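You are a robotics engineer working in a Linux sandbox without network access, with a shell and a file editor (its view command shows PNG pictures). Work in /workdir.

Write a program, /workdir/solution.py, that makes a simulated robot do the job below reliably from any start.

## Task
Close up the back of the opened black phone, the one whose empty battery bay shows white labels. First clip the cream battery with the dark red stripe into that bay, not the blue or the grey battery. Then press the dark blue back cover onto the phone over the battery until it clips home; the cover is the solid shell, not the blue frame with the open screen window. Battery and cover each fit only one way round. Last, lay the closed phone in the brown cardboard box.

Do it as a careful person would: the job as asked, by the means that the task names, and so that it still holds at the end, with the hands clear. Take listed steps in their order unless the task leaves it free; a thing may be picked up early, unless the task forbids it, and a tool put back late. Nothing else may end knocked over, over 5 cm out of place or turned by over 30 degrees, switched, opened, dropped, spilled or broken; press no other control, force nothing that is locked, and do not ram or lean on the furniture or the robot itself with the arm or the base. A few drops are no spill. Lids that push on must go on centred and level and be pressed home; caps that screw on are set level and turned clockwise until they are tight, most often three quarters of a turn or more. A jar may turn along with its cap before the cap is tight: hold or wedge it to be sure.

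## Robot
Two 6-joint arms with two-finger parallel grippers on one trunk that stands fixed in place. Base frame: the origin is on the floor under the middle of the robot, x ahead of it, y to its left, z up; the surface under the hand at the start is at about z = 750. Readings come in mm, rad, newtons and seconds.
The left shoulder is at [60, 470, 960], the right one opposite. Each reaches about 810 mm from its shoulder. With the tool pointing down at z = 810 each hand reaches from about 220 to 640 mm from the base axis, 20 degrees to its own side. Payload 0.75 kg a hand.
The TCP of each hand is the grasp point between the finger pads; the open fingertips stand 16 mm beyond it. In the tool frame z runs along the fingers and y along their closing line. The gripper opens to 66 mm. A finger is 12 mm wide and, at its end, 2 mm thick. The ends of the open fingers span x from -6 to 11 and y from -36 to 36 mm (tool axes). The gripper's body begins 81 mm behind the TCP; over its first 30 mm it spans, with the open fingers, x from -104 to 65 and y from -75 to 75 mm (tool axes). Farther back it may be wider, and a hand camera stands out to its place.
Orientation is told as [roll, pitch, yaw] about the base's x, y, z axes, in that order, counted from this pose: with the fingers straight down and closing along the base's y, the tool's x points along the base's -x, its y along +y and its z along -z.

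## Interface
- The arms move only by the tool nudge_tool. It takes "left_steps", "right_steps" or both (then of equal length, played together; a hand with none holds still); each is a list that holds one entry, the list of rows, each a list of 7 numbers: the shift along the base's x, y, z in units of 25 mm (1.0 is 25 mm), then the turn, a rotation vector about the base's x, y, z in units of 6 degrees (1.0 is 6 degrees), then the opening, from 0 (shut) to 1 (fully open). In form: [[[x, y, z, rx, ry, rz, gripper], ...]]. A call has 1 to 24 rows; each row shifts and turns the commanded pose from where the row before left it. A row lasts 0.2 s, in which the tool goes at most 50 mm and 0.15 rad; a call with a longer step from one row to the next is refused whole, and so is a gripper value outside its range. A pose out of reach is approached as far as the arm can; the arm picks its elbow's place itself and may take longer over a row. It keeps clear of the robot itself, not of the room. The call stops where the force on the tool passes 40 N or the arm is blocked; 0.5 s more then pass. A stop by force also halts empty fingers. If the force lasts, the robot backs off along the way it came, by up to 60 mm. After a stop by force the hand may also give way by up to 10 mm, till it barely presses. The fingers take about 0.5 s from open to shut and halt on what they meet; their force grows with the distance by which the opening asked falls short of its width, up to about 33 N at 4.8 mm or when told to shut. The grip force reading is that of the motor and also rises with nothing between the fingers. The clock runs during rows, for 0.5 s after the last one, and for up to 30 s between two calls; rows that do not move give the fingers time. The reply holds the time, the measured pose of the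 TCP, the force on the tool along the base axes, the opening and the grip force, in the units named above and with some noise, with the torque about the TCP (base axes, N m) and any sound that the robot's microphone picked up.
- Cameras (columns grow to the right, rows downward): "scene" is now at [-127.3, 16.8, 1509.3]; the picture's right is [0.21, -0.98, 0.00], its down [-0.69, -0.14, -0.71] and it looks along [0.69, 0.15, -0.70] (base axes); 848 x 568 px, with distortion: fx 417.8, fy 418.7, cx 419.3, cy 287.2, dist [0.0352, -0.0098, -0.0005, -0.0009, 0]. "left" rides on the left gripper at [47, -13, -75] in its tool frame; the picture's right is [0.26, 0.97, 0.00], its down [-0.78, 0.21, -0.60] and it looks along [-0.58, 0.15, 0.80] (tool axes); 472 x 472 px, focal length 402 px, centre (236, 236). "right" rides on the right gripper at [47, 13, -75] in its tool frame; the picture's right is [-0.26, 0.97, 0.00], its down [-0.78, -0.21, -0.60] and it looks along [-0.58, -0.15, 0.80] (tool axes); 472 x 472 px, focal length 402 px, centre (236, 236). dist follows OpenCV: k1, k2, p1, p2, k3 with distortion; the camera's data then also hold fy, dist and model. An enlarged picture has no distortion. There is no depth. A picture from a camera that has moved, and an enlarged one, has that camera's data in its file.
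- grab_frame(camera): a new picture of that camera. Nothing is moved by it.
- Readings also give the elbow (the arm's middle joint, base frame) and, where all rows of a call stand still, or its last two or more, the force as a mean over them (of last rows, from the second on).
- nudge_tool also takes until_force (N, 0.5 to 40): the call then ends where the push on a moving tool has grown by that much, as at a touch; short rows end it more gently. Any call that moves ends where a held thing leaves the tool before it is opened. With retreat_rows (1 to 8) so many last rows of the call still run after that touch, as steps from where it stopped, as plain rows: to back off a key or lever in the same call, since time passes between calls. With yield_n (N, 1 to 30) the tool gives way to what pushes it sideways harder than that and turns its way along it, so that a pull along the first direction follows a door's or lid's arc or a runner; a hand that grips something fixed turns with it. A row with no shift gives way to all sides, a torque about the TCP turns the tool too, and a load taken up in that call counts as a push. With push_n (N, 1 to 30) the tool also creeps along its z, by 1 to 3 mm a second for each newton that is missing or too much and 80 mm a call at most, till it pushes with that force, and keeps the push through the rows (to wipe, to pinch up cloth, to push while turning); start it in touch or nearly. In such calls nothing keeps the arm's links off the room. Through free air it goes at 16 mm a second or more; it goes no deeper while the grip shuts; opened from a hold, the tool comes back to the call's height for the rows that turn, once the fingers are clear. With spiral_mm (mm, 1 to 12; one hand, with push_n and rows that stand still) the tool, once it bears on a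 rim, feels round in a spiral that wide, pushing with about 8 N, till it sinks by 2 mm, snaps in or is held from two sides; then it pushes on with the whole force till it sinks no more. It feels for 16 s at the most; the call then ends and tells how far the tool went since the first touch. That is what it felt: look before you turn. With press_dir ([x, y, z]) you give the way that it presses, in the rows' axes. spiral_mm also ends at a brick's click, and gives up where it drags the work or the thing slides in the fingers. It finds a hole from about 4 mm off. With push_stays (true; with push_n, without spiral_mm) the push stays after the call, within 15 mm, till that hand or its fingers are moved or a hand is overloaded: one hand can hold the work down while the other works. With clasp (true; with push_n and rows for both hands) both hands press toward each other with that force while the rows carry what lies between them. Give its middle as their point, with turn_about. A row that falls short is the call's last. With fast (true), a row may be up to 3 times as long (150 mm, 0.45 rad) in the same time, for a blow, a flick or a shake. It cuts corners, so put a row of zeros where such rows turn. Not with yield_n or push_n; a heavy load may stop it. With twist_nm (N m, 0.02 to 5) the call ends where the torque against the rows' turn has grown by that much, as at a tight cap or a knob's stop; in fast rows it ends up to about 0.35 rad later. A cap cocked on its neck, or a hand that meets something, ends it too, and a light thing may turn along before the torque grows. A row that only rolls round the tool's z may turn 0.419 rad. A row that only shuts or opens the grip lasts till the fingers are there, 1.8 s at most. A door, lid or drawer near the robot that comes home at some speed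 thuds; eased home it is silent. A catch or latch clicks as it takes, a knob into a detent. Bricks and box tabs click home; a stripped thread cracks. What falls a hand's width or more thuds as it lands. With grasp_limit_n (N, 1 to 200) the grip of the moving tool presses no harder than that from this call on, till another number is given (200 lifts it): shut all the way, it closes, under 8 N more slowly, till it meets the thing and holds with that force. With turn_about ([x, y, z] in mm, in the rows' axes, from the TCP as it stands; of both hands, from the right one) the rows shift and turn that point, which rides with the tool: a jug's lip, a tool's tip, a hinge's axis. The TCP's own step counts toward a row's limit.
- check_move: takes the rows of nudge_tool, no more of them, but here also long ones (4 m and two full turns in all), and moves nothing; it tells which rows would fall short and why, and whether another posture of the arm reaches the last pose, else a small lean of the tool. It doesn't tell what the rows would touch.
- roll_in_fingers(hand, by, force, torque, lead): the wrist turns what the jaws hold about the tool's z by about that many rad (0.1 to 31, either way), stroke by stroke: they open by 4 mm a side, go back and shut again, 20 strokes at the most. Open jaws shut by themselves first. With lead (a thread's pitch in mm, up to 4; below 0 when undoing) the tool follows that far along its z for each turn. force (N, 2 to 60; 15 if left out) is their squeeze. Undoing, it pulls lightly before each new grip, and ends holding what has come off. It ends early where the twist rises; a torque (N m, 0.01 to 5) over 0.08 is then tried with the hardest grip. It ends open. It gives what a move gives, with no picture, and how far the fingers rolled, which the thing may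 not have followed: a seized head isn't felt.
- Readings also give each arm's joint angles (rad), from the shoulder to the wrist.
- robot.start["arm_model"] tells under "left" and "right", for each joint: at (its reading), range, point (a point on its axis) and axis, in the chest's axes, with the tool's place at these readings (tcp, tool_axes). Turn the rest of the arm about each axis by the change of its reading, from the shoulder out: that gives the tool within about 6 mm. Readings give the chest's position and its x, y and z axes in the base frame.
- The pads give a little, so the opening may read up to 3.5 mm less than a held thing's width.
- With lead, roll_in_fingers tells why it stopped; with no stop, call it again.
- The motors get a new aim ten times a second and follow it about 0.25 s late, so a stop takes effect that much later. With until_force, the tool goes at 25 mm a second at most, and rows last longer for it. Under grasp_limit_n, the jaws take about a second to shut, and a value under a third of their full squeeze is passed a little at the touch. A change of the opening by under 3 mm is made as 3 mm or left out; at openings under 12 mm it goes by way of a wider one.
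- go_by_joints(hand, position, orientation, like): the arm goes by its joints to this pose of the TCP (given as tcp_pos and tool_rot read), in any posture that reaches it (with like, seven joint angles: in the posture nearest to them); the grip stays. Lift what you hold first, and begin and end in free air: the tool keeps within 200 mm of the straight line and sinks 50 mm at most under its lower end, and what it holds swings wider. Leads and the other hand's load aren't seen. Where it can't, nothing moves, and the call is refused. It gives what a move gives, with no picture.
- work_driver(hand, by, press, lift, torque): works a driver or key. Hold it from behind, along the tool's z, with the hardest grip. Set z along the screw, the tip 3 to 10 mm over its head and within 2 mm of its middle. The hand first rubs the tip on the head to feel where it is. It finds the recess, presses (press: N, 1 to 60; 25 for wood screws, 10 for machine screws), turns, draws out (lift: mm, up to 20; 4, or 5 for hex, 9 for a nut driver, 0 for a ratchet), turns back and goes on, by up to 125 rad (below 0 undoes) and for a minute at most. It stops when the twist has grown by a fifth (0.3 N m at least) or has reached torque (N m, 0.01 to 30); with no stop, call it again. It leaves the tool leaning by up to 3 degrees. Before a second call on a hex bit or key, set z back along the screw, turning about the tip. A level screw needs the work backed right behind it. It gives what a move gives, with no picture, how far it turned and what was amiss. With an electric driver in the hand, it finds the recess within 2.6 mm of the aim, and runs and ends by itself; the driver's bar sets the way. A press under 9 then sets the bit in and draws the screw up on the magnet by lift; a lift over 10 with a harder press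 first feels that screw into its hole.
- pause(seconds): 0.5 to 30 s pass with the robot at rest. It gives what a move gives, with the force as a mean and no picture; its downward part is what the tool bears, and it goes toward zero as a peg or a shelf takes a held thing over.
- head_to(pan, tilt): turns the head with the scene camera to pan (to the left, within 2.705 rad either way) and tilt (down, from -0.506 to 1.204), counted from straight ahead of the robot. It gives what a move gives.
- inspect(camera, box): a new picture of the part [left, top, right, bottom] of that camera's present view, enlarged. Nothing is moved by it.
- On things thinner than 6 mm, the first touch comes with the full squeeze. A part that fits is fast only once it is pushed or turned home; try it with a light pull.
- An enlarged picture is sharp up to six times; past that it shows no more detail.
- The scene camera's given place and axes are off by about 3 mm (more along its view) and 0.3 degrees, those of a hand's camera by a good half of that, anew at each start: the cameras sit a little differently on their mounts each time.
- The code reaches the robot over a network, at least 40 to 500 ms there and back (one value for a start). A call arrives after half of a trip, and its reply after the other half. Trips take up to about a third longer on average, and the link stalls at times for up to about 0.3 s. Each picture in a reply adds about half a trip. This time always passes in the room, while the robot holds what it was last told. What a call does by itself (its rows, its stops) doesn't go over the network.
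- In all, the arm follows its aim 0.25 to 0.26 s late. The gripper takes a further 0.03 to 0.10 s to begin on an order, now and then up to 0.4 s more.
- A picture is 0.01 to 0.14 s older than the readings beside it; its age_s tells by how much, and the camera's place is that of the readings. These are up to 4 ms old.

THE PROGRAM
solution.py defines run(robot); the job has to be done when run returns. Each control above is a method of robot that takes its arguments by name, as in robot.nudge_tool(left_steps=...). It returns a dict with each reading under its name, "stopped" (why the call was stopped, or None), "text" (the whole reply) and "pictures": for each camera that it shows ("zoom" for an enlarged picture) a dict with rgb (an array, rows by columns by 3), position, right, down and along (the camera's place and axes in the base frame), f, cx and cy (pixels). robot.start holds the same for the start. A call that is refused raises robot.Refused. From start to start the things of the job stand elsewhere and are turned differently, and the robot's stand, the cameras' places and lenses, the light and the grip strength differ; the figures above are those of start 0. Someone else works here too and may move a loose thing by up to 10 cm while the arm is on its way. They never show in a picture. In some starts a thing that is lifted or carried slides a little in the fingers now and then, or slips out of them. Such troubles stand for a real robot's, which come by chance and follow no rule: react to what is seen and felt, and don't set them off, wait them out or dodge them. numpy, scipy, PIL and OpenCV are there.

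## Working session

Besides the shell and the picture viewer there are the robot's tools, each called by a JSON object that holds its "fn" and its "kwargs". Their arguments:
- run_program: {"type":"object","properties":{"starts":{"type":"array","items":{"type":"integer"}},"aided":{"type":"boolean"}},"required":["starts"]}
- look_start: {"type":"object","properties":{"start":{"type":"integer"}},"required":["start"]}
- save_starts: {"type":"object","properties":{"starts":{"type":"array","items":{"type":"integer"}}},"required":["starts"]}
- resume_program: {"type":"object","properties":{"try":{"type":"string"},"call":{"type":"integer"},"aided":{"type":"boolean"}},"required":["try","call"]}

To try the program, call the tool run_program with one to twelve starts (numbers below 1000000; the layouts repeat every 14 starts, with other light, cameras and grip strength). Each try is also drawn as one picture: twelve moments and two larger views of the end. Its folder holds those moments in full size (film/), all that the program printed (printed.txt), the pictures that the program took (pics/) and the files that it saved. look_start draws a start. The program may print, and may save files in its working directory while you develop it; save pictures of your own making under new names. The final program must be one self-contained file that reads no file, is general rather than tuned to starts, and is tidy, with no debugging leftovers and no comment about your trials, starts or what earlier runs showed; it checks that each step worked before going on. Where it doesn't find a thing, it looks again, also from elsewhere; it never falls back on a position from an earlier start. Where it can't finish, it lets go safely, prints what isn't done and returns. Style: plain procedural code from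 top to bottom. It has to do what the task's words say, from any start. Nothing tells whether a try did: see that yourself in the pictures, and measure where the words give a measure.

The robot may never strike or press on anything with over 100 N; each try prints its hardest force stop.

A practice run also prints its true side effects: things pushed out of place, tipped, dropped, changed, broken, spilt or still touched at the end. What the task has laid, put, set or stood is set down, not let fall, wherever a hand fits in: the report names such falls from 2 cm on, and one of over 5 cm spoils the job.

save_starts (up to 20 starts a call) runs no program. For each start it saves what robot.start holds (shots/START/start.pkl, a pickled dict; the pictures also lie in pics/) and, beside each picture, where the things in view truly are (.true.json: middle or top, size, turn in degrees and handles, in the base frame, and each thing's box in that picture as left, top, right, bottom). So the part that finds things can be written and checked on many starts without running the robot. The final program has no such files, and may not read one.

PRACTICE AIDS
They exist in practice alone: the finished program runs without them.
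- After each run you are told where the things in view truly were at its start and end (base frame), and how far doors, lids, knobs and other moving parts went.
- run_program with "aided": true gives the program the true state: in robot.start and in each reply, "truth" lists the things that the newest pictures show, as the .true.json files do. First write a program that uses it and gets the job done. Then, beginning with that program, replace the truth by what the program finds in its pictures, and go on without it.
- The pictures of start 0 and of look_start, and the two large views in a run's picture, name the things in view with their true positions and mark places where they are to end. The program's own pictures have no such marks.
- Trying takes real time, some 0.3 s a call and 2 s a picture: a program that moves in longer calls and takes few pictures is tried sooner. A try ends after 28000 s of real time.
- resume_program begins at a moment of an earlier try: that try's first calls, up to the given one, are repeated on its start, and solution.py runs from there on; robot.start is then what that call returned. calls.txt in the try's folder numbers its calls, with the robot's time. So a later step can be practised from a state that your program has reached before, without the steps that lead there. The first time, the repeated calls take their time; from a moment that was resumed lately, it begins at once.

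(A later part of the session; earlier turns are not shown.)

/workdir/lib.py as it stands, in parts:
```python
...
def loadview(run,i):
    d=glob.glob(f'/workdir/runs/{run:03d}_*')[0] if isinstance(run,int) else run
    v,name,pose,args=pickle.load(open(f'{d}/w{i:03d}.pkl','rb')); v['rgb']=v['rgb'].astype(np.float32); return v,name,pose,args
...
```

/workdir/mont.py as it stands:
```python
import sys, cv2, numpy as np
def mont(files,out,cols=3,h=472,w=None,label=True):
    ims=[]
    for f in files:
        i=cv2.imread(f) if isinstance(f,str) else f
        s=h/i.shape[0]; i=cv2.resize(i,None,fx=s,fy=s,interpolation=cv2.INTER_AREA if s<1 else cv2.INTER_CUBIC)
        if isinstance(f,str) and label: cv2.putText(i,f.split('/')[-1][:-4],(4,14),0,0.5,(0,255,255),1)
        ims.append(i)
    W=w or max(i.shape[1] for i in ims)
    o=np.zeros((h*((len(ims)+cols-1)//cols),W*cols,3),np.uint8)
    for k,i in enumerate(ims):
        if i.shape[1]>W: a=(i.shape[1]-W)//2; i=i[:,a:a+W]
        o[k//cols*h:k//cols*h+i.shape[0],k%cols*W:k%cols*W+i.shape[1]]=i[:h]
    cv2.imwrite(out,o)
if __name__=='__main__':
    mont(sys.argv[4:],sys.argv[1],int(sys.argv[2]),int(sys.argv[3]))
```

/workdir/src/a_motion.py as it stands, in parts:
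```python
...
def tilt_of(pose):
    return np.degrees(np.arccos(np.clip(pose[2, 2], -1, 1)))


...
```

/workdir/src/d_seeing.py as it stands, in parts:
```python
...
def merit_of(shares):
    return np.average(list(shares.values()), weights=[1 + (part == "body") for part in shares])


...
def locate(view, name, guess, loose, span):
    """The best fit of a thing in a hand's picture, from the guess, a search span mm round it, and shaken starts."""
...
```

```bash
cd /workdir; python3 shots.py runs/054_start63 107 109 110 111 112 113; cat shots.py | head -30
```

```text
import sys,glob
from mont import mont
d=sys.argv[1] if sys.argv[1]!='-' else sorted(glob.glob('runs/*'))[-1]
fs=sorted(glob.glob(d+'/v*.jpg'))
if len(sys.argv)>2: fs=[fs[int(i)] for i in sys.argv[2:]]
mont(fs,'tmp/a.png',min(4,len(fs)) if len(fs)!=6 else 3,350 if len(fs)>6 else 420)
```

View /workdir/tmp/a.png

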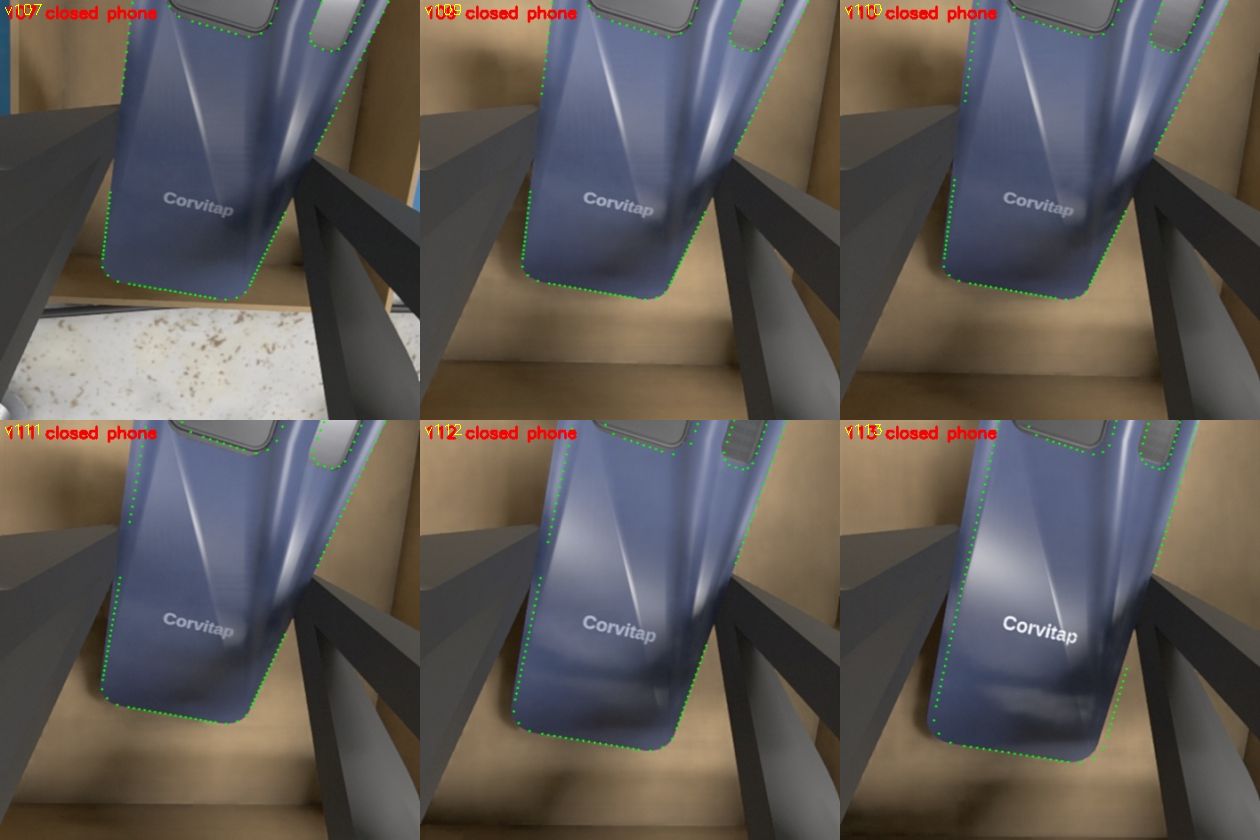

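```bash
cd /workdir; grep -nE "^#?(64[4-9]|65[0-4]) |^ *(64[4-9]|65[0-4]) " runs/054_start63/trace.txt | cut -c1-260 | head -20; tail -32 runs/054_start63/out.txt | cut -c1-200; cat src/a_motion.py
```

```text
432:644 l n13 q[0.878, 1.011, 0.895, 0.829] p[528, 10, 801] F[4, -6, 5] o51.0 
433:646 l n19 q[0.88, 1.019, 0.89, 0.826] p[528, 8, 798] F[8, -8, 10] o51.0 
434:648 l n21 q[0.88, 1.052, 0.887, 0.815] p[525, 10, 779] F[-2, 4, 8] o51.0 
435:651 l n24 q[0.908, 0.892, 0.883, 1.009] p[500, 6, 866] F[16, -22, -4] o51.0 
436:652 l n24 q[1.18, 0.874, 1.101, 1.229] p[269, -19, 790] F[-5, 15, 6] o51.0 
437:653 l n5 q[1.182, 0.897, 1.082, 1.162] p[272, -35, 782] F[-10, 23, 7] o51.0 
438:654 l n5 q[1.182, 0.901, 1.082, 1.147] p[272, -37, 780] F[3, -7, 6] o51.0 
   press [ 1.4 -3.2  9. ] [266.  -32.7 785.7]
   press [ 1.3 -4.1  7. ] [265.  -30.2 779.7]
   press [ 2.1 -6.4  8.2] [263.8 -27.6 775.5]
   press [ 3.3 -7.5  9.6] [262.3 -23.8 769.6]
   press [-6.2 17.  12.3] [262.3 -23.6 769.6]
  [191] #621 box [546.5  14.6 806. ] rpy [  0.2  -0.7 177.1] body:0.97 
  [192] #622 closed phone [263.8 -16.  760.8] rpy [ -1.   -0.1 -90.7] body:0.99 windows:0.82 
   laying left [ 11.3   7.6 -46.9] rpy [ 0.  31.  -7.2] 0 [0.878, 1.074, 0.875, -0.471, 0.8, -2.232]
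  [193] #626 closed phone [263.6 -20.1 762.5] rpy [  0.    0.1 -90.8] body:1.00 windows:1.00 
  [194] #629 closed phone [262.3 -20.5 762.2] rpy [  0.    0.  -90.6] body:0.89 windows:1.00 
  [195] #631 closed phone [262.1 -20.6 762. ] rpy [  0.1  -0.1 -90.6] body:0.83 windows:1.00 
  [196] #633 closed phone [261.8 -20.3 761.7] rpy [ -0.   -0.2 -90.7] body:0.81 windows:0.94 
   miss [ 0.6 -1.7  0.2]
  [197] #636 closed phone [259.3 -21.6 776.5] rpy [ -0.3  -0.2 -90.3] body:0.84 windows:0.97 
  [198] #638 closed phone [514.8  27.6 858.3] rpy [ -0.5  26.7 169.7] body:1.00 windows:1.00 
  [199] #639 box [546.6  14.7 805.9] rpy [  0.3  -0.7 177.1] body:0.92 
  [200] #643 closed phone [532.7   9.8 795.7] rpy [ -0.1  30.9 170.1] body:0.89 windows:1.00 
   down 35 slope 30.9 [-8.7  9.3  4.2] [-2.2  0.5 32.9] [1.007, 0.893]
  [201] #645 closed phone [535.3  10.  793.9] rpy [  0.4  30.7 170.9] body:0.88 windows:1.00 
   down 28 slope 30.6 [ 4.3 -6.5  4.8] [ 0.4  0.7 31. ] [1.011, 0.895]
  [202] #647 closed phone [536.    8.2 790.3] rpy [ -0.6  28.2 169.5] body:0.70 windows:0.97 
   down 21 slope 28.1 [ 8.  -8.1  9.7] [ 1.  -0.7 28.3] [1.02, 0.888]
  [203] #649 closed phone [534.8   8.7 770.9] rpy [ -0.5   5.2 170. ] body:0.46 windows:0.82 
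Trouble while trying to lay the phone in the box: the closed phone is not where the left hand expects it
   TRUTH phone[538, 15, 764] yaw -190 tilt 6 battery[517, 19, 764] yaw -191 tilt 6 cover[538, 15, 767] yaw -190 tilt 6
Not done: lay the phone in the box
   BYSTANDER box for repaired phones # 652 [547.  15. 780.  -3.] -> [ 379.   15.  853. -178.]
   press [ 2.9 -6.8  6.2] [271.6 -37.1 780.4]
   press [-2.9  6.3  7.5] [270.3 -34.8 775.5]
   press [-1.8  2.6  7.3] [269.1 -34.  770.6]
   press [-1.   3.  11.3] [269.  -33.9 770.2]
   BYSTANDER box for repaired phones # 661 [ 379.   15.  853. -178.] -> [412. -20. 825. -27.]
"""Close up a keypad phone: clip in its battery, press on its back cover, lay it in the box.

Poses are 4x4 matrices in the base frame (mm). The head camera finds things, each hand's camera
measures them against its own fingers, and every step is looked at before the next one begins.
"""
import itertools

import cv2
import numpy as np
from numpy.linalg import inv, norm
from scipy import ndimage
from scipy.spatial.transform import Rotation

HANDS = ("left", "right")
SIDE = {"left": 1, "right": -1}
BENCH = 750.0
FULL_OPEN = 66.0
QUARTERS = (0, 90, 180, 270)
JOINTS = [0, 1, 3, 4, 5, 6]
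DOWN = np.diag([-1.0, 1.0, -1.0, 1.0])
SLACK = np.array([0.8, 2.0, 3.0, 1.5, 3.0, 2.0]) / 1000   # a joint is not turned back for less than this (rad)
GIVE = np.array([0, 5.4, 3.8, 0, 0, 0]) / 1e6             # rad per N mm of shoulder and elbow
SAGGED = np.array([0, 5, 8, 0, -3.5, 0]) / 1000           # how the commands lead the joints after a stop (rad)
STRETCHED = 0.9                                           # elbow angle (rad) under which the arm is nearly straight

world = {"snaps": 0, "setbacks": 0, "bodies": {}}
arms = {hand: {} for hand in HANDS}


class Trouble(Exception):
    """A step went wrong; the text says how."""


# ---------------------------------------------------------------- geometry

def shift(x=0.0, y=0.0, z=0.0):
    pose = np.eye(4)
    pose[:3, 3] = x, y, z
    return pose


def spin(vector):
    pose = np.eye(4)
    pose[:3, :3] = Rotation.from_rotvec(vector).as_matrix()
    return pose


def turn(x=0.0, y=0.0, z=0.0):
    return spin(np.radians([x, y, z]))


def rotvec(pose):
    return Rotation.from_matrix(pose[:3, :3]).as_rotvec()


def apply(pose, points):
    return np.asarray(points, float) @ pose[:3, :3].T + pose[:3, 3]


def placed(position, pose):
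    """The orientation of pose at another position."""
    result = pose.copy()
    result[:3, 3] = position
    return result


def yaw_of(pose):
    return np.degrees(np.arctan2(pose[1, 0], pose[0, 0]))


def tilt_of(pose):
    return np.degrees(np.arccos(np.clip(pose[2, 2], -1, 1)))


def level(pose):
    return placed(pose[:3, 3], turn(z=yaw_of(pose)))


def gap_between(goal, pose):
    """Shift (mm) and rotation vector (rad) that lead from pose to goal."""
    return np.r_[goal[:3, 3] - pose[:3, 3], rotvec(goal @ inv(pose))]


# ---------------------------------------------------------------- arms

def call(name, **arguments):
    reply = getattr(world["robot"], name)(**arguments)
    if "left_tcp_pos" in reply:
        world["readings"] = reply
    world["snaps"] += "snap" in str(reply.get("heard", ""))
    return reply


def other(hand):
    return HANDS[1 - HANDS.index(hand)]


def reading(hand, name):
    return np.array(world["readings"][f"{hand}_{name}"])


def read_pose(hand):
    pose = shift(*reading(hand, "tcp_pos"))
    pose[:3, :3] = Rotation.from_euler("xyz", reading(hand, "tool_rot")).as_matrix()
    return pose @ DOWN


def tool_pose(hand):
    """The tool's pose, with the error of the read orientation taken out."""
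    pose = read_pose(hand)
    return placed(pose[:3, 3], arms[hand]["skew"] @ pose)


def forward(hand, angles):
    """The read pose of the tool at these joint angles, and its Jacobian."""
    model = world["robot"].start["arm_model"][hand]
    chain = shift(*world["robot"].start["chest position"])
    axes, points = [], []
    for joint, angle in zip(JOINTS, angles):
        axis, point = np.array(model["axis"][joint]), np.array(model["point"][joint])
        axes.append(chain[:3, :3] @ axis)
        points.append(apply(chain, point))
        chain = chain @ shift(*point) @ spin(axis * (angle - model["at"][joint])) @ shift(*-point)
    tool = shift(*model["tcp"])
    tool[:3, :3] = Rotation.from_matrix(np.transpose(model["tool_axes"])).as_matrix()
    tool = chain @ tool
    return tool, np.vstack([np.cross(axes, tool[:3, 3] - points).T, np.transpose(axes)])


def solve(hand, pose, angles):
    """Joint angles near the given ones for a read pose, or None if it is out of reach."""
    angles = np.array(angles, float)
    for _ in range(40):
        tool, jacobian = forward(hand, angles)
        step = np.linalg.lstsq(jacobian, gap_between(pose, tool), rcond=None)[0]
        angles += step / max(1.0, abs(step).max() / 0.3)
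        if abs(step).max() < 1e-5:
            return angles
    return None


def joints_now(hand):
    angles = reading(hand, "joint angles")[JOINTS]
    exact = solve(hand, read_pose(hand), angles)
    return angles if exact is None else exact


def joints_for(hand, goal):
    """Joint angles that bring the tool to goal, clear of the trunk and with some travel to spare, or None."""
    model = world["robot"].start["arm_model"][hand]
    pose = placed(goal[:3, 3], inv(arms[hand]["skew"]) @ goal)
    knuckles = apply(pose, list(itertools.product((-8, 8), (-33, 33), [-65])))
    angles = solve(hand, pose, np.array(model["at"])[JOINTS])
    if angles is None or knuckles[:, 0].min() < 208 - 0.3 * (goal[2, 3] - BENCH - 22):
        return None
    angles = (angles + np.pi) % (2 * np.pi) - np.pi
    low, high = np.array(model["range"])[JOINTS].T
    inside = np.all(angles > low + 0.03) and np.all(angles < high - 0.03)
    return angles if inside and angles[2] > 0.4 and angles[4] > 0.2 else None


def reach(hand, goal):
    angles = joints_for(hand, goal)
    if angles is None:
        raise Trouble(f"the {hand} arm cannot reach {np.round(goal[:3, 3])}")
    return angles


def clear_of_body(hand, goal):
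    """Ask the robot whether the arm keeps clear of its body at goal, with a little to spare."""
    step = gap_between(placed(goal[:3, 3] - [6, 0, 0], inv(arms[hand]["skew"]) @ goal), read_pose(hand))
    row = [*map(float, np.r_[step[:3] / 25, np.degrees(step[3:]) / 6]), 1.0]
    return "body" not in call("check_move", **{f"{hand}_steps": [[row]]})["text"]


def friction(hand, angles):
    """By how much each joint's command must lead the joint to keep it moving (rad)."""
    lever = abs(forward(hand, angles)[1][2, 1])
    return np.array([3.0, 2.8 + 0.0375 * lever, 8.0, 2.0, 3.5, 2.5]) / 1000


def send(hand, rows, **options):
    return call("nudge_tool", **{f"{hand}_steps": [[list(map(float, row)) for row in rows]]}, **options)


def still_rows(hand, count):
    return [[0.0] * 6 + [arms[hand]["opening"] / FULL_OPEN]] * count


def rows_between(hand, commands):
    """Rows that lead the commanded pose through these joint angles."""
    poses = [forward(hand, angles)[0] for angles in commands]
    rows = []
    for before, after in zip(poses, poses[1:]):
        step = gap_between(after, before)
        pieces = int(np.ceil(max(norm(step[:3]) / 48, norm(step[3:]) / 0.145, 1)))
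        rows += [[*step[:3] / 25 / pieces, *np.degrees(step[3:]) / 6 / pieces, arms[hand]["opening"] / FULL_OPEN]] * pieces
    return rows


def play(hand, rows):
    for index in range(0, len(rows), 24):
        stopped = send(hand, rows[index:index + 24])["stopped"]
        if stopped:
            arms[hand]["lead"] = SAGGED.copy()
            raise Trouble(f"the {hand} arm was stopped: {stopped}")


def way_to(hand, goal, pace):
    """Joint angles along the straight way to goal, about pace mm apart."""
    first, last = joints_now(hand), reach(hand, goal)
    origin = read_pose(hand)[:3, 3]
    swing = abs(last - first)[[0, 3, 4, 5]].sum()
    count = int(np.ceil(max(norm(goal[:3, 3] - origin) / pace, swing / min(0.13, 0.012 * pace), 2)))
    return [moved_to(hand, first + part * (last - first), origin + part * (goal[:3, 3] - origin))
            for part in np.arange(1, count + 1) / count]


def moved_to(hand, angles, position):
    """Joint angles that bring the tool to position, turned as it is at the given angles."""
    result = solve(hand, placed(position, forward(hand, angles)[0]), angles)
    return angles if result is None else result


def in_turns(way, stretched):
    """The way, with shoulder and elbow taking turns where a nearly straight arm has them turn opposite ways.

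    Their friction together would read as a force that stops the arm. The joint that lifts the hand goes first.
    """
    result = way[:1]
    for angles in way[1:]:
        step = angles - result[-1]
        if min(angles[2], result[-1][2]) > stretched or step[1] * step[2] >= 0:
            result.append(angles)
            continue
        pieces = int(np.ceil(abs(step[2]) / 0.07))
        for _ in range(pieces):
            lifted, there = result[-1] + np.minimum(step, 0) * [0, 1, 1, 0, 0, 0] / pieces, result[-1] + step / pieces
            result += [lifted, lifted, there, there]
    return result


def follow(hand, way, stretched=STRETCHED):
    """Go through a list of joint angles, leading every joint by its friction."""
    arm, first = arms[hand], joints_now(hand)
    width = friction(hand, way[-1])
    way, lead, dragged = in_turns([first] + way, stretched), arm["lead"], first
    commands = [first + lead]
    for previous, angles in zip(way, way[1:]):
        step = angles - dragged
        moving = abs(step) > np.where(step * lead > 0, 0.0006, SLACK)
        lead = np.where(moving, np.sign(step) * width, np.clip(lead, -width, width))
        if angles[2] < stretched and lead[1] * lead[2] < 0:
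            # the joint that waits leans the same way as the one that moves, so that their frictions cancel in the reading
            leaning = np.sign(lead[1:3] @ moving[1:3]) * min(0.6, 3 * (stretched - angles[2]))
            lead[1:3] = np.where(moving[1:3], lead[1:3], leaning * width[1:3])
            commands.append(previous + lead * [1, 0.5, 0.5, 1, 1, 1])
        dragged = np.where(moving, angles, dragged)
        commands.append(angles + lead)
    play(hand, rows_between(hand, commands) + still_rows(hand, 1))
    reached = joints_now(hand)
    arm["lead"] = np.where(abs(reached - first) > 0.012, lead, np.clip(way[-1] + lead - reached, -width, width))


def move(hand, goal, pace=22.0):
    follow(hand, way_to(hand, goal, pace))


def glide(hand, goal):
    """A slow move in touch with the work, which keeps its height even with the arm fairly straight."""
    follow(hand, way_to(hand, goal, 3), STRETCHED - 0.15)


def bear_down(hand, newtons):
    """Add about this much downward push. Only shoulder and elbow take part, so that the tip does not wander."""
    arm, first = arms[hand], joints_now(hand)
    push = -forward(hand, first)[1][2] * newtons * GIVE
    play(hand, rows_between(hand, [first + arm["lead"] + push * part for part in (0, 0.4, 0.8, 1)]) + still_rows(hand, 2))
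    arm["lead"] = arm["lead"] + push - (joints_now(hand) - first)
    return reading(hand, "contact_force")[2]


def ease_off(hand):
    """Take the push off, so that the hand stays where it is when the fingers open."""
    first = joints_now(hand)
    play(hand, rows_between(hand, [first + arms[hand]["lead"] * part for part in (1, 0.5, 0)]) + still_rows(hand, 1))
    arms[hand]["lead"] = first - joints_now(hand)
```

```bash
cd /workdir; cat src/b_vision.py | sed -n 1,265p
```

```text
# ---------------------------------------------------------------- what things look like

# An edge's tint weighs red, green and blue so that the inner side of the edge comes out higher.
TINTS = np.array([[-1 / 3] * 3, [1 / 3] * 3, [0.5, 0.5, -1], [-0.8, -0.5, 1], [0.7, 0.5, -1.1],
                  [0, -1, 0], [0.8, 0, -0.8], [-0.8, 0, 1.2]])
DARK, LIGHT, CREAM, BLUE, WINDOW, RED, BROWN, PALE = range(8)
BAY = (-5.0, 49.0, -17.5, 17.5)


def rim(x0, x1, y0, y1, radius, z, gap=2.0):
    """Points round a rounded rectangle: a row holds a point, its outward normal and its tangent."""
    corners = np.array([(x1 - radius, y1 - radius), (x0 + radius, y1 - radius),
                        (x0 + radius, y0 + radius), (x1 - radius, y0 + radius)])
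    rows = []
    for index, (first, last) in enumerate(zip(corners, np.roll(corners, -1, axis=0))):
        side = np.pi / 2 * (index + 1)
        count = int(round(norm(last - first) / gap))
        spots = [(first, side - np.pi / 12 * step) for step in (5, 3, 1) if radius]
        spots += [(first + (step + 1) / (count + 1) * (last - first), side) for step in range(count)]
        for spot, angle in spots:
            cos, sin = np.cos(angle), np.sin(angle)
            rows.append([spot[0] + radius * cos, spot[1] + radius * sin, z, cos, sin, 0, -sin, cos, 0])
    return np.array(rows)


def stroke(first, last, normal):
    """Rows like those of rim for a straight edge."""
    way = np.subtract(last, first)
    return np.array([[*(first + part * way), *normal, *way / norm(way)] for part in np.linspace(0.1, 0.9, 12)])


def ring(radius):
    """Rows like those of rim for a circle."""
    angles = np.linspace(0, 2 * np.pi, 36, endpoint=False)
    return np.array([[radius * cos, radius * sin, 0, cos, sin, 0, -sin, cos, 0] for cos, sin in zip(np.cos(angles), np.sin(angles))])


def facing(edge, x=None, but_x=None):
    """The part of a rim whose normal has (x) or has not (but_x) this x component."""
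    return edge[abs(edge[:, 3] - x) < 0.5] if x else edge[abs(edge[:, 3] - but_x) > 0.5]


def model_of(size, *edges):
    """Each edge is (part, when it shows, tint, rim). The origin is the middle of the top face."""
    rows = np.vstack([edge[3] for edge in edges])
    part, shows, tint = (np.concatenate([[edge[field]] * len(edge[3]) for edge in edges]) for field in range(3))
    rows[:, 5] += (shows == "upper") * 1.0 - np.isin(shows, ("lower", "glossy wall"))
    return {"size": size, "points": rows[:, :3], "normals": rows[:, 3:6], "tangents": rows[:, 6:],
            "part": part, "shows": shows, "tint": tint}


PHONE_BODY = [("body", "upper", DARK, rim(-57, 57, -23.5, 23.5, 6.3, 0)),
              ("body", "glossy wall", DARK, rim(-57, 57, -23.5, 23.5, 6.3, -10))]
BATTERY_MARKS = [("stripe", "always", RED, rim(-23.22, 25.3, -15.56, -6.37, 0, 0)),
                 ("cap", "always", LIGHT, facing(rim(-24.13, 26.5, -16.9, 16.9, 0, 0), x=-1))]
BATTERY_FACES = [edge for outline, face, z in (("upper", "above", -0.4), ("lower", "below", -4.6)) for edge in (
    ("body", outline, CREAM, facing(rim(-24.1, 26.3, -16.8, 16.8, 0, z), but_x=-1)),
    ("cap", outline, DARK, facing(rim(-26.4, 26.3, -16.8, 16.8, 0, z, 3), x=-1)),
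    ("cap", face, LIGHT, facing(rim(-24.1, 26.3, -16.8, 16.8, 0, z, 3), x=-1)))]
BATTERY_CORNERS = [(part, shows, tint, stroke((x, 16.8 * side, -1), (x, 16.8 * side, -4), (np.sign(x), side * out, 0))[::3])
                   for side in (-1, 1) for part, shows, tint, x, out in (
                       ("body", "corner", CREAM, 26.3, 1), ("cap", "corner", DARK, -26.4, 1))]
COVER = [("body", "upper", BLUE, rim(-59.26, 59.26, -25.73, 25.73, 8.2, 0.45)),
         ("body", "lower", BLUE, rim(-59.13, 59.13, -25.6, 25.6, 8.1, -7.7)),
         *[("windows", shows, WINDOW, rim(*window, z)) for shows, z in (("front", 0), ("back", -0.65))
           for window in ((-52.93, -27.2, -19.78, 3.87, 5.3), (-52.91, -29.21, 12.52, 21.34, 3.2))]]
BATTERY_HOME = shift(22, 0, -0.2)
COVER_HOME = shift(0, 0, 1.5)
MODELS = {
    "phone": model_of(
        (114, 47, 10.5), *PHONE_BODY,
        ("bay", "bay wall", DARK, rim(*BAY, 0, 0)),
        ("label", "bay floor", LIGHT, rim(25.9, 46.1, -15.1, 15.1, 0, -5.7)),
        ("plates", "bay floor", LIGHT, rim(5, 22.1, 1.45, 15.05, 0, -5.7, 3)),
        ("plates", "bay floor", LIGHT, rim(5, 22.1, -15.05, -1.45, 0, -5.7, 3))),
    "plain phone": model_of((114, 47, 10.5), *PHONE_BODY),
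    "loaded phone": model_of(
        (114, 47, 10.5), *PHONE_BODY,
        *[(part, shows, tint, rows + np.r_[BATTERY_HOME[:3, 3], np.zeros(6)]) for part, shows, tint, rows in BATTERY_MARKS],
        ("battery", "always", CREAM, facing(rim(-4.5, 48.5, -17, 17, 0, -0.4), but_x=-1))),
    "battery": model_of(
        (53, 34, 5), *BATTERY_MARKS,
        ("body", "upper", CREAM, facing(rim(-26.5, 26.26, -16.83, 16.93, 0, -1.5), but_x=-1)),
        ("body", "lower", CREAM, facing(rim(-26.5, 26.26, -16.83, 16.93, 0, -3.9), but_x=-1))),
    "tumbled battery": model_of((53, 34, 5), *BATTERY_FACES, *BATTERY_CORNERS),
    "cover": model_of((119, 51.5, 7), *COVER),
    "closed phone": model_of((119, 51.5, 12), *COVER),
    "spool": model_of((57, 57, 27), ("body", "always", PALE, ring(28.5)), ("hole", "always", DARK, ring(7.5))),
    "box": model_of(
        (200, 170, 60),
        ("body", "upper", BROWN, rim(-100, 100, -85, 85, 0, 0, 5)),
        ("body", "lower", BROWN, rim(-100, 100, -85, 85, 0, -60, 5))),
    "open fingers": model_of((12, 71, 0), *[edge for side in (-1, 1) for edge in (
        ("tips", "always", DARK, stroke((8.1, 33 * side, 16.4), (-1.67, 33 * side, 16.4), (0, -side, 1))),
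        ("insides", "always", DARK, stroke((-1.67, 33 * side, 16.4), (-9.02, 35.1 * side, -3.6), (0, -side, 0))),
        ("outsides", "always", DARK, stroke((8.1, 35.5 * side, 16.4), (12, 44.6 * side, -3.6), (0, side, 0))))]),
}


def corners_of(size, margin=0.0):
    length, width, height = size
    return np.array([[x * (length / 2 + margin), y * (width / 2 + margin), z]
                     for x in (-1, 1) for y in (-1, 1) for z in (margin, -height)])


def size_of(name):
    return np.array(MODELS[name]["size"], float)


def finger_corners(side, opening, margin=0.0):
    """Corners of a finger's last 60 mm, in the tool's frame."""
    inner = opening / 2 - margin
    return np.array([[x, side * y, z] for z, xs, ys in (
        (16.4 + margin, (-1.7 - margin, 8.1 + margin), (inner, inner + 2.5 + 2 * margin)),
        (-43.6, (-24 - margin, 20 + margin), (inner, inner + 30 + 2 * margin))) for x in xs for y in ys])


# ---------------------------------------------------------------- pictures

def camera_pose(picture):
    pose = shift(*picture["position"])
    pose[:3, :3] = Rotation.from_matrix(np.transpose([picture[axis] for axis in ("right", "down", "along")])).as_matrix()
    return pose


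def view_of(picture, pose):
    rgb = picture["rgb"].astype(np.float32)
    return {"rgb": rgb, "pose": pose, "f": picture["f"], "centre": np.array([picture["cx"], picture["cy"]]),
            "hidden": np.zeros(rgb.shape[:2], np.uint8)}


def project(view, points):
    local = apply(inv(view["pose"]), points)
    return view["centre"] + view["f"] * local[..., :2] / np.maximum(local[..., 2:], 1.0)


def on_plane(view, points, height):
    """Where the lines of sight through the points meet the level plane at this height (x, y)."""
    sight = view["pose"][:3, 3] - points
    return (points + sight * (height - points[:, 2:]) / sight[:, 2:])[:, :2]


def sample(image, pixels, outside=0):
    """The image's values at an array of pixel places that has two leading axes."""
    places = (pixels - 0.5).astype(np.float32)
    return cv2.remap(image, places[..., 0], places[..., 1], cv2.INTER_LINEAR,
                     borderMode=cv2.BORDER_CONSTANT, borderValue=(outside,) * 3)


def hide(view, corners):
    """Mark the part of the picture that the body with these corners covers."""
    cv2.fillConvexPoly(view["hidden"], cv2.convexHull(project(view, corners).astype(np.int32)), 255)


def showing(view, model, pose):
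    """Which of the model's edge points can be seen, as far as the thing's own shape goes."""
    points, shows = model["points"], model["shows"]
    sight = apply(inv(pose), view["pose"][:3, 3]) - points
    shares = sight * model["normals"] / norm(sight, axis=1, keepdims=True)
    toward, above = shares[:, 0] + shares[:, 1], sight[:, 2] / norm(sight, axis=1)
    x, y, _ = (points - sight * points[:, 2:] / sight[:, 2:]).T
    through_bay = (x > BAY[0] + 0.7) & (x < BAY[1] - 0.7) & (abs(y) < BAY[3] - 0.7)
    rules = {"upper": toward * above < 0, "lower": toward * np.sign(above) > 0.02, "corner": shares[:, 0] * shares[:, 1] < 0,
             "above": above > 0.15, "below": above < -0.15, "front": toward > 0.02, "back": toward < 0,
             "glossy wall": toward > 0.25, "bay wall": toward < -0.12, "bay floor": through_bay}
    return np.select([shows == rule for rule in rules], list(rules.values()), True)


def find_edges(view, points, tangents, normals, tints, scope):
    """Search scope mm to both sides of each edge point for a step in its tint.

    Gives the normals of the planes of sight through the steps, which points are in view, and which have a step.
    """
    pixels = project(view, points)
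    along = project(view, points + 0.5 * tangents) - pixels
    along /= norm(along, axis=1, keepdims=True) + 1e-9
    across = along[:, ::-1] * [-1, 1]
    across *= np.sign(np.sum(across * (project(view, points + 0.5 * normals) - pixels), axis=1, keepdims=True))
    span = max(2.0, scope * view["f"] / np.median(norm(points - view["pose"][:3, 3], axis=1)))
    steps = np.arange(-span - 4, span + 4.01, 0.5)
    line = pixels[:, None] + steps[:, None] * across[:, None]
    colours = np.mean([sample(view["rgb"], line + side * along[:, None]) for side in range(-2, 3)], axis=0)
    slopes = -2 * ndimage.gaussian_filter1d(colours, 1.6, axis=1, order=1)
    slope = np.einsum("nsc,nc->ns", slopes, TINTS[tints])
    slope = np.where(tints[:, None] == WINDOW, np.maximum(slope, abs(slopes.mean(axis=2)) / 2), slope)
    slope, steps = slope[:, 7:-7], steps[7:-7]
    peaks = (slope[:, 1:-1] > slope[:, :-2]) & (slope[:, 1:-1] >= slope[:, 2:])
    merit = np.where(peaks, slope[:, 1:-1], 0) * np.exp(-0.5 * (steps[1:-1] / span) ** 2)
    best = merit.argmax(axis=1) + 1
    before, peak, after = (slope[np.arange(len(points)), best + step] for step in (-1, 0, 1))
    offset = steps[best] + np.clip(0.25 * (before - after) / np.minimum(before - 2 * peak + after, -1e-6), -0.5, 0.5)
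    rays = np.c_[(pixels + offset[:, None] * across - view["centre"]) / view["f"], np.ones(len(points))]
    planes = np.cross(rays, np.c_[along, np.zeros(len(points))]) @ view["pose"][:3, :3].T
    in_view = sample(view["hidden"], line[:, [0, len(line[0]) // 2, -1]], outside=255).max(axis=1) == 0
    return planes / (norm(planes, axis=1, keepdims=True) + 1e-9), in_view, in_view & (merit.max(axis=1) > 0) & (peak > 2.5)


def fit(view, name, guess, loose, scopes, start=None):
    """The pose that lays the model's edges on the picture's, and for each part in view the share that matches.

    loose tells how far off the guess may be: mm along and degrees about the thing's own axes.
    """
    model, pose, eye = MODELS[name], guess if start is None else start, view["pose"][:3, 3]
    axes = np.kron(np.eye(2), guess[:3, :3])
    stiffness = axes / np.r_[loose[:3], np.radians(loose[3:])] ** 2 @ axes.T
    grain = norm(guess[:3, 3] - eye) / view["f"]
    for scope in scopes:
        planes, in_view, found = find_edges(view, apply(pose, model["points"]), model["tangents"] @ pose[:3, :3].T,
                                            model["normals"] @ pose[:3, :3].T, model["tint"], scope)
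        in_view &= showing(view, model, pose)
        found &= in_view
        scale = max(scope / 3, 0.5 * grain)
        for _ in range(5):
            points = apply(pose, model["points"])
            misses = np.sum(planes * (points - eye), axis=1)
            weights = found / (scale ** 2 + misses ** 2) / 4
            jacobian = np.c_[planes, np.cross(points - pose[:3, 3], planes)]
            step = np.linalg.solve(jacobian.T * weights @ jacobian + stiffness,
                                   stiffness @ gap_between(guess, pose) - jacobian.T @ (weights * misses))
            pose = placed(pose[:3, 3] + step[:3], spin(step[3:]) @ pose)
    matched = found & (abs(misses) < max(0.35, grain, scopes[-1] / 2))
    shares = {}
    for part in set(model["part"]):
        visible = in_view[model["part"] == part].sum()
        if part == "body" or visible >= 12:
            shares[part] = matched[model["part"] == part].sum() / max(20 if part == "body" else 1, visible)
    return pose, shares


def search(view, name, middle, half, yaws, grain, count=3, attitude=np.eye(4)):
    """Likely poses of a thing within half (x, y) of middle, turned from attitude by one of the yaws, the best first."""
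    model = MODELS[name]
    border = int(np.ceil((norm(model["size"][:2]) / 2 + model["size"][2] * 1.2) / grain))
    inner = np.ceil(np.divide(half, grain)).astype(int)
    xs, ys = (middle[axis] + grain * np.arange(-inner[axis] - border, inner[axis] + border + 1) for axis in (0, 1))
    pixels = project(view, np.stack(np.broadcast_arrays(xs[:, None], ys, middle[2]), axis=-1))
    blur = 0.5 * grain * view["f"] / norm(middle - view["pose"][:3, 3])
    plane = cv2.GaussianBlur(sample(cv2.GaussianBlur(view["rgb"], (0, 0), blur), pixels), (0, 0), 0.7)
    clear = cv2.erode((sample(view["hidden"], pixels, outside=255) == 0).astype(np.uint8), np.ones((5, 5)))
    responses = {}
    for tint in set(model["tint"]):
        dx, dy = np.gradient(plane @ TINTS[tint].astype(np.float32))
        for way in range(24):
            drop = -dx * np.cos(way * np.pi / 12) - dy * np.sin(way * np.pi / 12)
            response = np.clip(drop / (np.hypot(dx, dy) + 4), 0, 1) ** 3
            responses[tint, way] = cv2.dilate(np.where(clear, response, 0.15).astype(np.float32), np.ones((2, 2)))
    scores = np.zeros((len(yaws), *(2 * inner + 1)), np.float32)
    for score, yaw in zip(scores, yaws):
        pose = shift(*middle) @ turn(z=yaw) @ attitude
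        seen = showing(view, model, pose)
        points, ahead, beside = (on_plane(view, apply(pose, (model["points"] + step)[seen]), middle[2])
                                 for step in (0, model["tangents"], model["normals"]))
        across = (ahead - points)[:, ::-1] * [-1, 1]
        across *= np.sign(np.sum(across * (beside - points), axis=1, keepdims=True))
        cells = np.rint((points - middle[:2]) / grain + 0.5)
        ways = np.rint(np.arctan2(across[:, 1], across[:, 0]) * 12 / np.pi).astype(int) % 24
        for (row, column), tint, way in zip(np.clip(cells.astype(int) + border, 0, 2 * border), model["tint"][seen], ways):
            score += responses[tint, way][row:row + score.shape[0], column:column + score.shape[1]]
        score /= seen.sum()
    peaks = np.argwhere(scores == ndimage.maximum_filter(scores, (5, 9, 9), mode="nearest"))
    peaks = peaks[np.argsort(-scores[tuple(peaks.T)])[:count]]
    return [shift(xs[row + border], ys[column + border], middle[2]) @ turn(z=yaws[index]) @ attitude
            for index, row, column in peaks]
```

```bash
cd /workdir; cat lib.py; cat mains/common.py; ls runs/054_start63 | grep -v "jpg" | head -40 | tr '\n' ' '
```

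```text
import glob,numpy as np,cv2,pickle,json,time
exec(''.join(open(f).read() for f in sorted(glob.glob('/workdir/src/[a-y]_*.py'))))
from mont import mont
np.set_printoptions(suppress=True,linewidth=200,precision=2)
def draw(view,items,gamma=.8,hidden=False):
    im=(255*(view['rgb'][...,::-1]/255.)**gamma).astype(np.uint8).copy()
    if hidden: im[view['hidden']>0,2]=120
    for name,pose in items:
        m=MODELS[name]; s=showing(view,m,pose)
        for a in project(view,apply(pose,m['points'][s])): cv2.circle(im,(int(a[0]*4-2),int(a[1]*4-2)),3,(0,255,0),-1,cv2.LINE_AA,2)
    return im
def desc(p): return f"{p[:3,3].round(1)} rpy {Rotation.from_matrix(p[:3,:3]).as_euler('xyz',degrees=True).round(1)}"
def sh(s): return {str(k):round(float(v),2) for k,v in s.items()}
def loadpic(f):
    j=json.load(open(f[:-4]+'.json')); j['rgb']=cv2.imread(f)[...,::-1].copy(); return j
def loadview(run,i):
    d=glob.glob(f'/workdir/runs/{run:03d}_*')[0] if isinstance(run,int) else run
    v,name,pose,args=pickle.load(open(f'{d}/w{i:03d}.pkl','rb')); v['rgb']=v['rgb'].astype(np.float32); return v,name,pose,args
def note(v,n,p,s,*a,**k): print('   ',desc(p),sh(s))
def log(*a): pass
def keep(*a,**k): pass

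import sys,pickle,os
def desc(p): return f"{p[:3,3].round(1)} rpy {Rotation.from_matrix(p[:3,:3]).as_euler('xyz',degrees=True).round(1)}"
def sh(s): return ' '.join(f'{k}:{v:.2f}' for k,v in sorted(s.items()))
def extra(r):
    return [l for l in r['text'].split('\n') if not l.startswith(('left_','right_','time','chest','head pan')) and 'joints allow' not in l]
NCALL=[0]; TRUE={}; BYST={}; TN={'opened keypad phone':'phone','phone back cover':'cover','cream phone battery':'battery'}
def truth(name=None):
    if name is None:
        if TRUE: call('grab_frame',camera='scene')
        return 'TRUTH '+' '.join(f"{k}{[int(v) for v in t['centre']]} yaw {int(t['yaw']-90)} tilt {t.get('tilt')}" for k,t in TRUE.items())
    if name not in TRUE or 'phone' not in TRUE: return ''
    P,Q=(shift(*TRUE[k]['centre'])@turn(z=TRUE[k]['yaw']-90) for k in ('phone',name)); d=inv(P@PARTS[name]['home'])@Q
    return f"true {d[:3,3].round(0)} yaw {yaw_of(d):.0f} tilt {TRUE[name].get('tilt')}"
def true_pose(name):
    t=TRUE.get({'closed phone':'cover'}.get(name,name.split()[-1]))
    return f"TRUE {[int(v) for v in t['centre'][:2]]} top {t['foot_top_z'][1]:.0f} yaw {t['yaw']-90:.0f} tilt {t.get('tilt')}" if t else ''
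def off_plan(hand,name,phone,pose):
    return 'off plan '+desc(inv(phone@pose)@tool_pose(hand)@arms[hand]['held'])+str(reading(hand,'contact_force'))
_call=call
def call(name,**a):
    r=_call(name,**a); NCALL[0]+=1
    if name=='nudge_tool':
        h='left' if 'left_steps' in a else 'right'
        open('trace.txt','a').write(f"{NCALL[0]} {h[0]} n{len(a[h+'_steps'][0])} q{np.round(r[h+'_joint angles'],3)[[0,1,3,5]].tolist()} p{np.round(r[h+'_tcp_pos']).astype(int).tolist()} F{np.round(r[h+'_contact_force']).astype(int).tolist()} o{r[h+'_opening']} {'STOP' if r['stopped'] else ''}\n")
    for t in r.get('truth') or []:
        if t['name'] in TN: TRUE[TN[t['name']]]=t
        elif 'centre' in t and ('yaw' in t or 'now' in t):
            now=np.r_[t['centre'],t.get('yaw',t.get('now'))]; was=BYST.setdefault(t['name'],now)
            if abs(now-was).max()>2.5: print('   BYSTANDER',t['name'],'#',NCALL[0],was,'->',now); BYST[t['name']]=now
    if name in('nudge_tool','pause') and (extra(r) or r['stopped']): print('   #',NCALL[0],r['time'],r['stopped'],extra(r))
    return r
SHOT=[0]
def shot(view,items,tag=''):
    im=(255*(view['rgb'][...,::-1]/255.)**.75).astype(np.uint8).copy()
    for name,pose in items:
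        m=MODELS[name]; s=showing(view,m,pose)
        for a in project(view,apply(pose,m['points'][s])):
            if 0<a[0]<im.shape[1] and 0<a[1]<im.shape[0] and not view['hidden'][int(a[1]),int(a[0])]: cv2.circle(im,(int(a[0]*4-2),int(a[1]*4-2)),3,(0,255,0),-1,cv2.LINE_AA,2)
    cv2.putText(im,f'{SHOT[0]} {tag}',(5,20),0,.6,(0,0,255),2); cv2.imwrite(f'v{SHOT[0]:03d}.jpg',im); SHOT[0]+=1
def keep(tag,**kw):
    pickle.dump((arms,{k:v for k,v in world.items() if k not in('robot','readings')},world['robot'].start.get('arm_model'),kw),open(f'state_{tag}_{NCALL[0]}.pkl','wb')); print('KEPT',tag,'call',NCALL[0])
def restore(robot,tag):
    import glob; a,w,m,kw=pickle.load(open(glob.glob(f'/workdir/runs/{tag[0]}/state_*_{tag[1]}.pkl')[0],'rb')); NCALL[0]=tag[1]
    for h in HANDS: arms[h].update(a[h])
    world.update(w); world.update(robot=robot,readings=robot.start)
    if 'left_tcp_pos' not in robot.start: call('pause',seconds=.5)
    return kw
def note(view,name,pose,shares,args=None,tag=""):
    pickle.dump((dict(view,rgb=view['rgb'].astype(np.uint8)),name,pose,args),open(f'w{SHOT[0]:03d}.pkl','wb'))
    print(f'  [{SHOT[0]}] #{NCALL[0]}',name,desc(pose),sh(shares),tag); shot(view,[(name,pose)],name)
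def log(*a): print('  ',*a)
def work(robot,first=0):
    ok=True
    for index,(text,step) in list(enumerate(STEPS))[first:]:
        log("STEP",text); world["snaps"]=0
        ok=achieve(text,step)
        if not ok: print("Not done:",text); break
        keep(f"step{index}")
    if achieve("take the hands away",clear_hands) and ok: print("Done.")
def run(robot):
    sys.stdout=open('out.txt','w',buffering=1); np.set_printoptions(suppress=True,linewidth=250,precision=1)
    try: test(robot)
    except SystemExit as e: print('EXIT',e)
    except Exception:
        import traceback; print('CRASH',traceback.format_exc()[-900:])
calls.txt film film.png out.txt pics printed.txt solution.py state_battery_tucked_153.pkl state_cover_tucked_285.pkl state_step0_11.pkl state_step1_166.pkl state_step2_303.pkl state_trouble_202.pkl state_trouble_339.pkl state_trouble_393.pkl state_trouble_435.pkl state_trouble_474.pkl state_trouble_513.pkl state_trouble_556.pkl state_trouble_604.pkl state_trouble_75.pkl trace.txt w000.pkl w001.pkl w002.pkl w003.pkl w004.pkl w005.pkl w006.pkl w007.pkl w008.pkl w009.pkl w010.pkl w011.pkl w012.pkl w013.pkl w014.pkl w015.pkl w016.pkl w017.pkl 
```

```bash
cd /workdir; cat > t_pivot.py <<'EOF'
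from lib import *
import re,sys
P=[4,0.02,3,0.03,10,0.03]
for d in sorted(glob.glob('runs/054_*')+glob.glob('runs/048_*')):
    L=open(d+'/out.txt').read().split('\n')
    seqs=[];cur=None;last=None
    for i,l in enumerate(L):
        m=re.match(r'\s+\[(\d+)\] #\d+ (closed phone|box) ',l)
        if l.startswith('   laying'): cur=None
        if m and m[2]=='box' and re.match(r'\s+\[(\d+)\] #\d+ closed phone',L[i-1]) and i+2<len(L) and L[i+2].startswith('   down'): cur=[int(m[1])-1]; seqs.append(cur)
        elif m and cur is not None and m[2]=='closed phone' and (L[i+1].startswith('   down') or L[i+1].startswith('Trouble')): cur.append(int(m[1]))
    for s in seqs:
        v,n,p,a=loadview(d,s[0]); held=inv(v['tool'])@p; out=[]
        for k in s[1:]:
            v,n,p0,a=loadview(d,k)
            p,sh_=locate(v,n,v['tool']@held,P,0); held=inv(v['tool'])@p
            out.append(f"{tilt_of(p0):.0f}/{tilt_of(p):.0f}({merit_of(sh_):.2f})")
        print(d[-11:],' '.join(out))
EOF
python3 t_pivot.py
```

```text
048_start42 28/28(0.98) 28/28(0.99) 23/23(0.99) 18/18(0.97) 5/6(0.83)
048_start47 25/25(1.00) 25/25(0.98) 17/17(1.00) 12/12(0.96) 2/1(0.95)
048_start49 32/32(0.97) 34/34(0.97) 33/34(0.97) 33/33(1.00) 14/14(1.00) 10/10(0.94) 2/2(0.98)
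048_start50 37/37(0.99) 37/37(1.00) 37/37(1.00) 29/29(0.97) 15/13(0.85) 3/1(0.79)
048_start53 38/38(1.00) 38/38(1.00) 38/38(1.00) 37/37(1.00) 30/29(1.00) 14/14(1.00) 8/8(0.98) 4/3(0.91)
048_start55 25/25(0.99) 25/25(0.99) 20/20(1.00) 17/17(0.99) 3/3(0.85)
048_start57 30/30(1.00) 28/28(0.98) 12/12(1.00) 9/9(1.00) 3/3(1.00)
048_start58 28/28(1.00) 28/28(1.00) 27/26(1.00) 22/22(1.00) 8/8(0.99) 4/4(0.99)
054_start61 23/22(0.89) 23/23(0.90) 19/19(0.90) 5/5(0.86)
054_start62 30/30(0.99) 30/30(0.99) 28/28(1.00) 9/8(0.91) 4/3(0.86)
054_start63 31/31(0.94) 30/31(0.92) 27/30(0.92) 12/16(0.94) 4/11(0.94)
054_start63 30/31(0.93) 28/30(0.91) 19/22(0.91) 4/10(0.92)
054_start63 28/29(0.83) 27/30(0.81)
054_start63 29/31(0.92) 28/32(0.92) 24/29(0.92)
054_start63 29/30(0.85) 25/28(0.81)
054_start63 28/28(0.78) 24/26(0.78) 16/19(0.80) 9/12(0.84)
054_start63 31/31(0.93) 31/31(0.91) 24/26(0.92) 12/14(0.91) 2/5(0.93)
054_start63 31/31(0.93) 31/31(0.93) 28/29(0.91) 5/8(0.93)
054_start64 30/30(0.99) 31/31(0.99) 30/30(1.00) 18/17(0.83) 6/5(0.81)
054_start65 31/31(0.99) 32/32(0.99) 29/29(0.99) 19/19(0.96) 11/11(0.95) 1/1(0.98)
054_start66 28/28(1.00) 28/28(1.00) 24/24(0.99) 14/14(0.98) 8/8(0.89) 1/1(0.94)
054_start67 35/35(1.00) 35/35(1.00) 36/36(1.00) 33/33(1.00) 16/16(0.98) 8/8(0.96) 1/1(0.96)
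054_start68 28/28(0.99) 26/26(0.99) 13/13(0.94) 8/7(0.92) 2/1(0.87)
```

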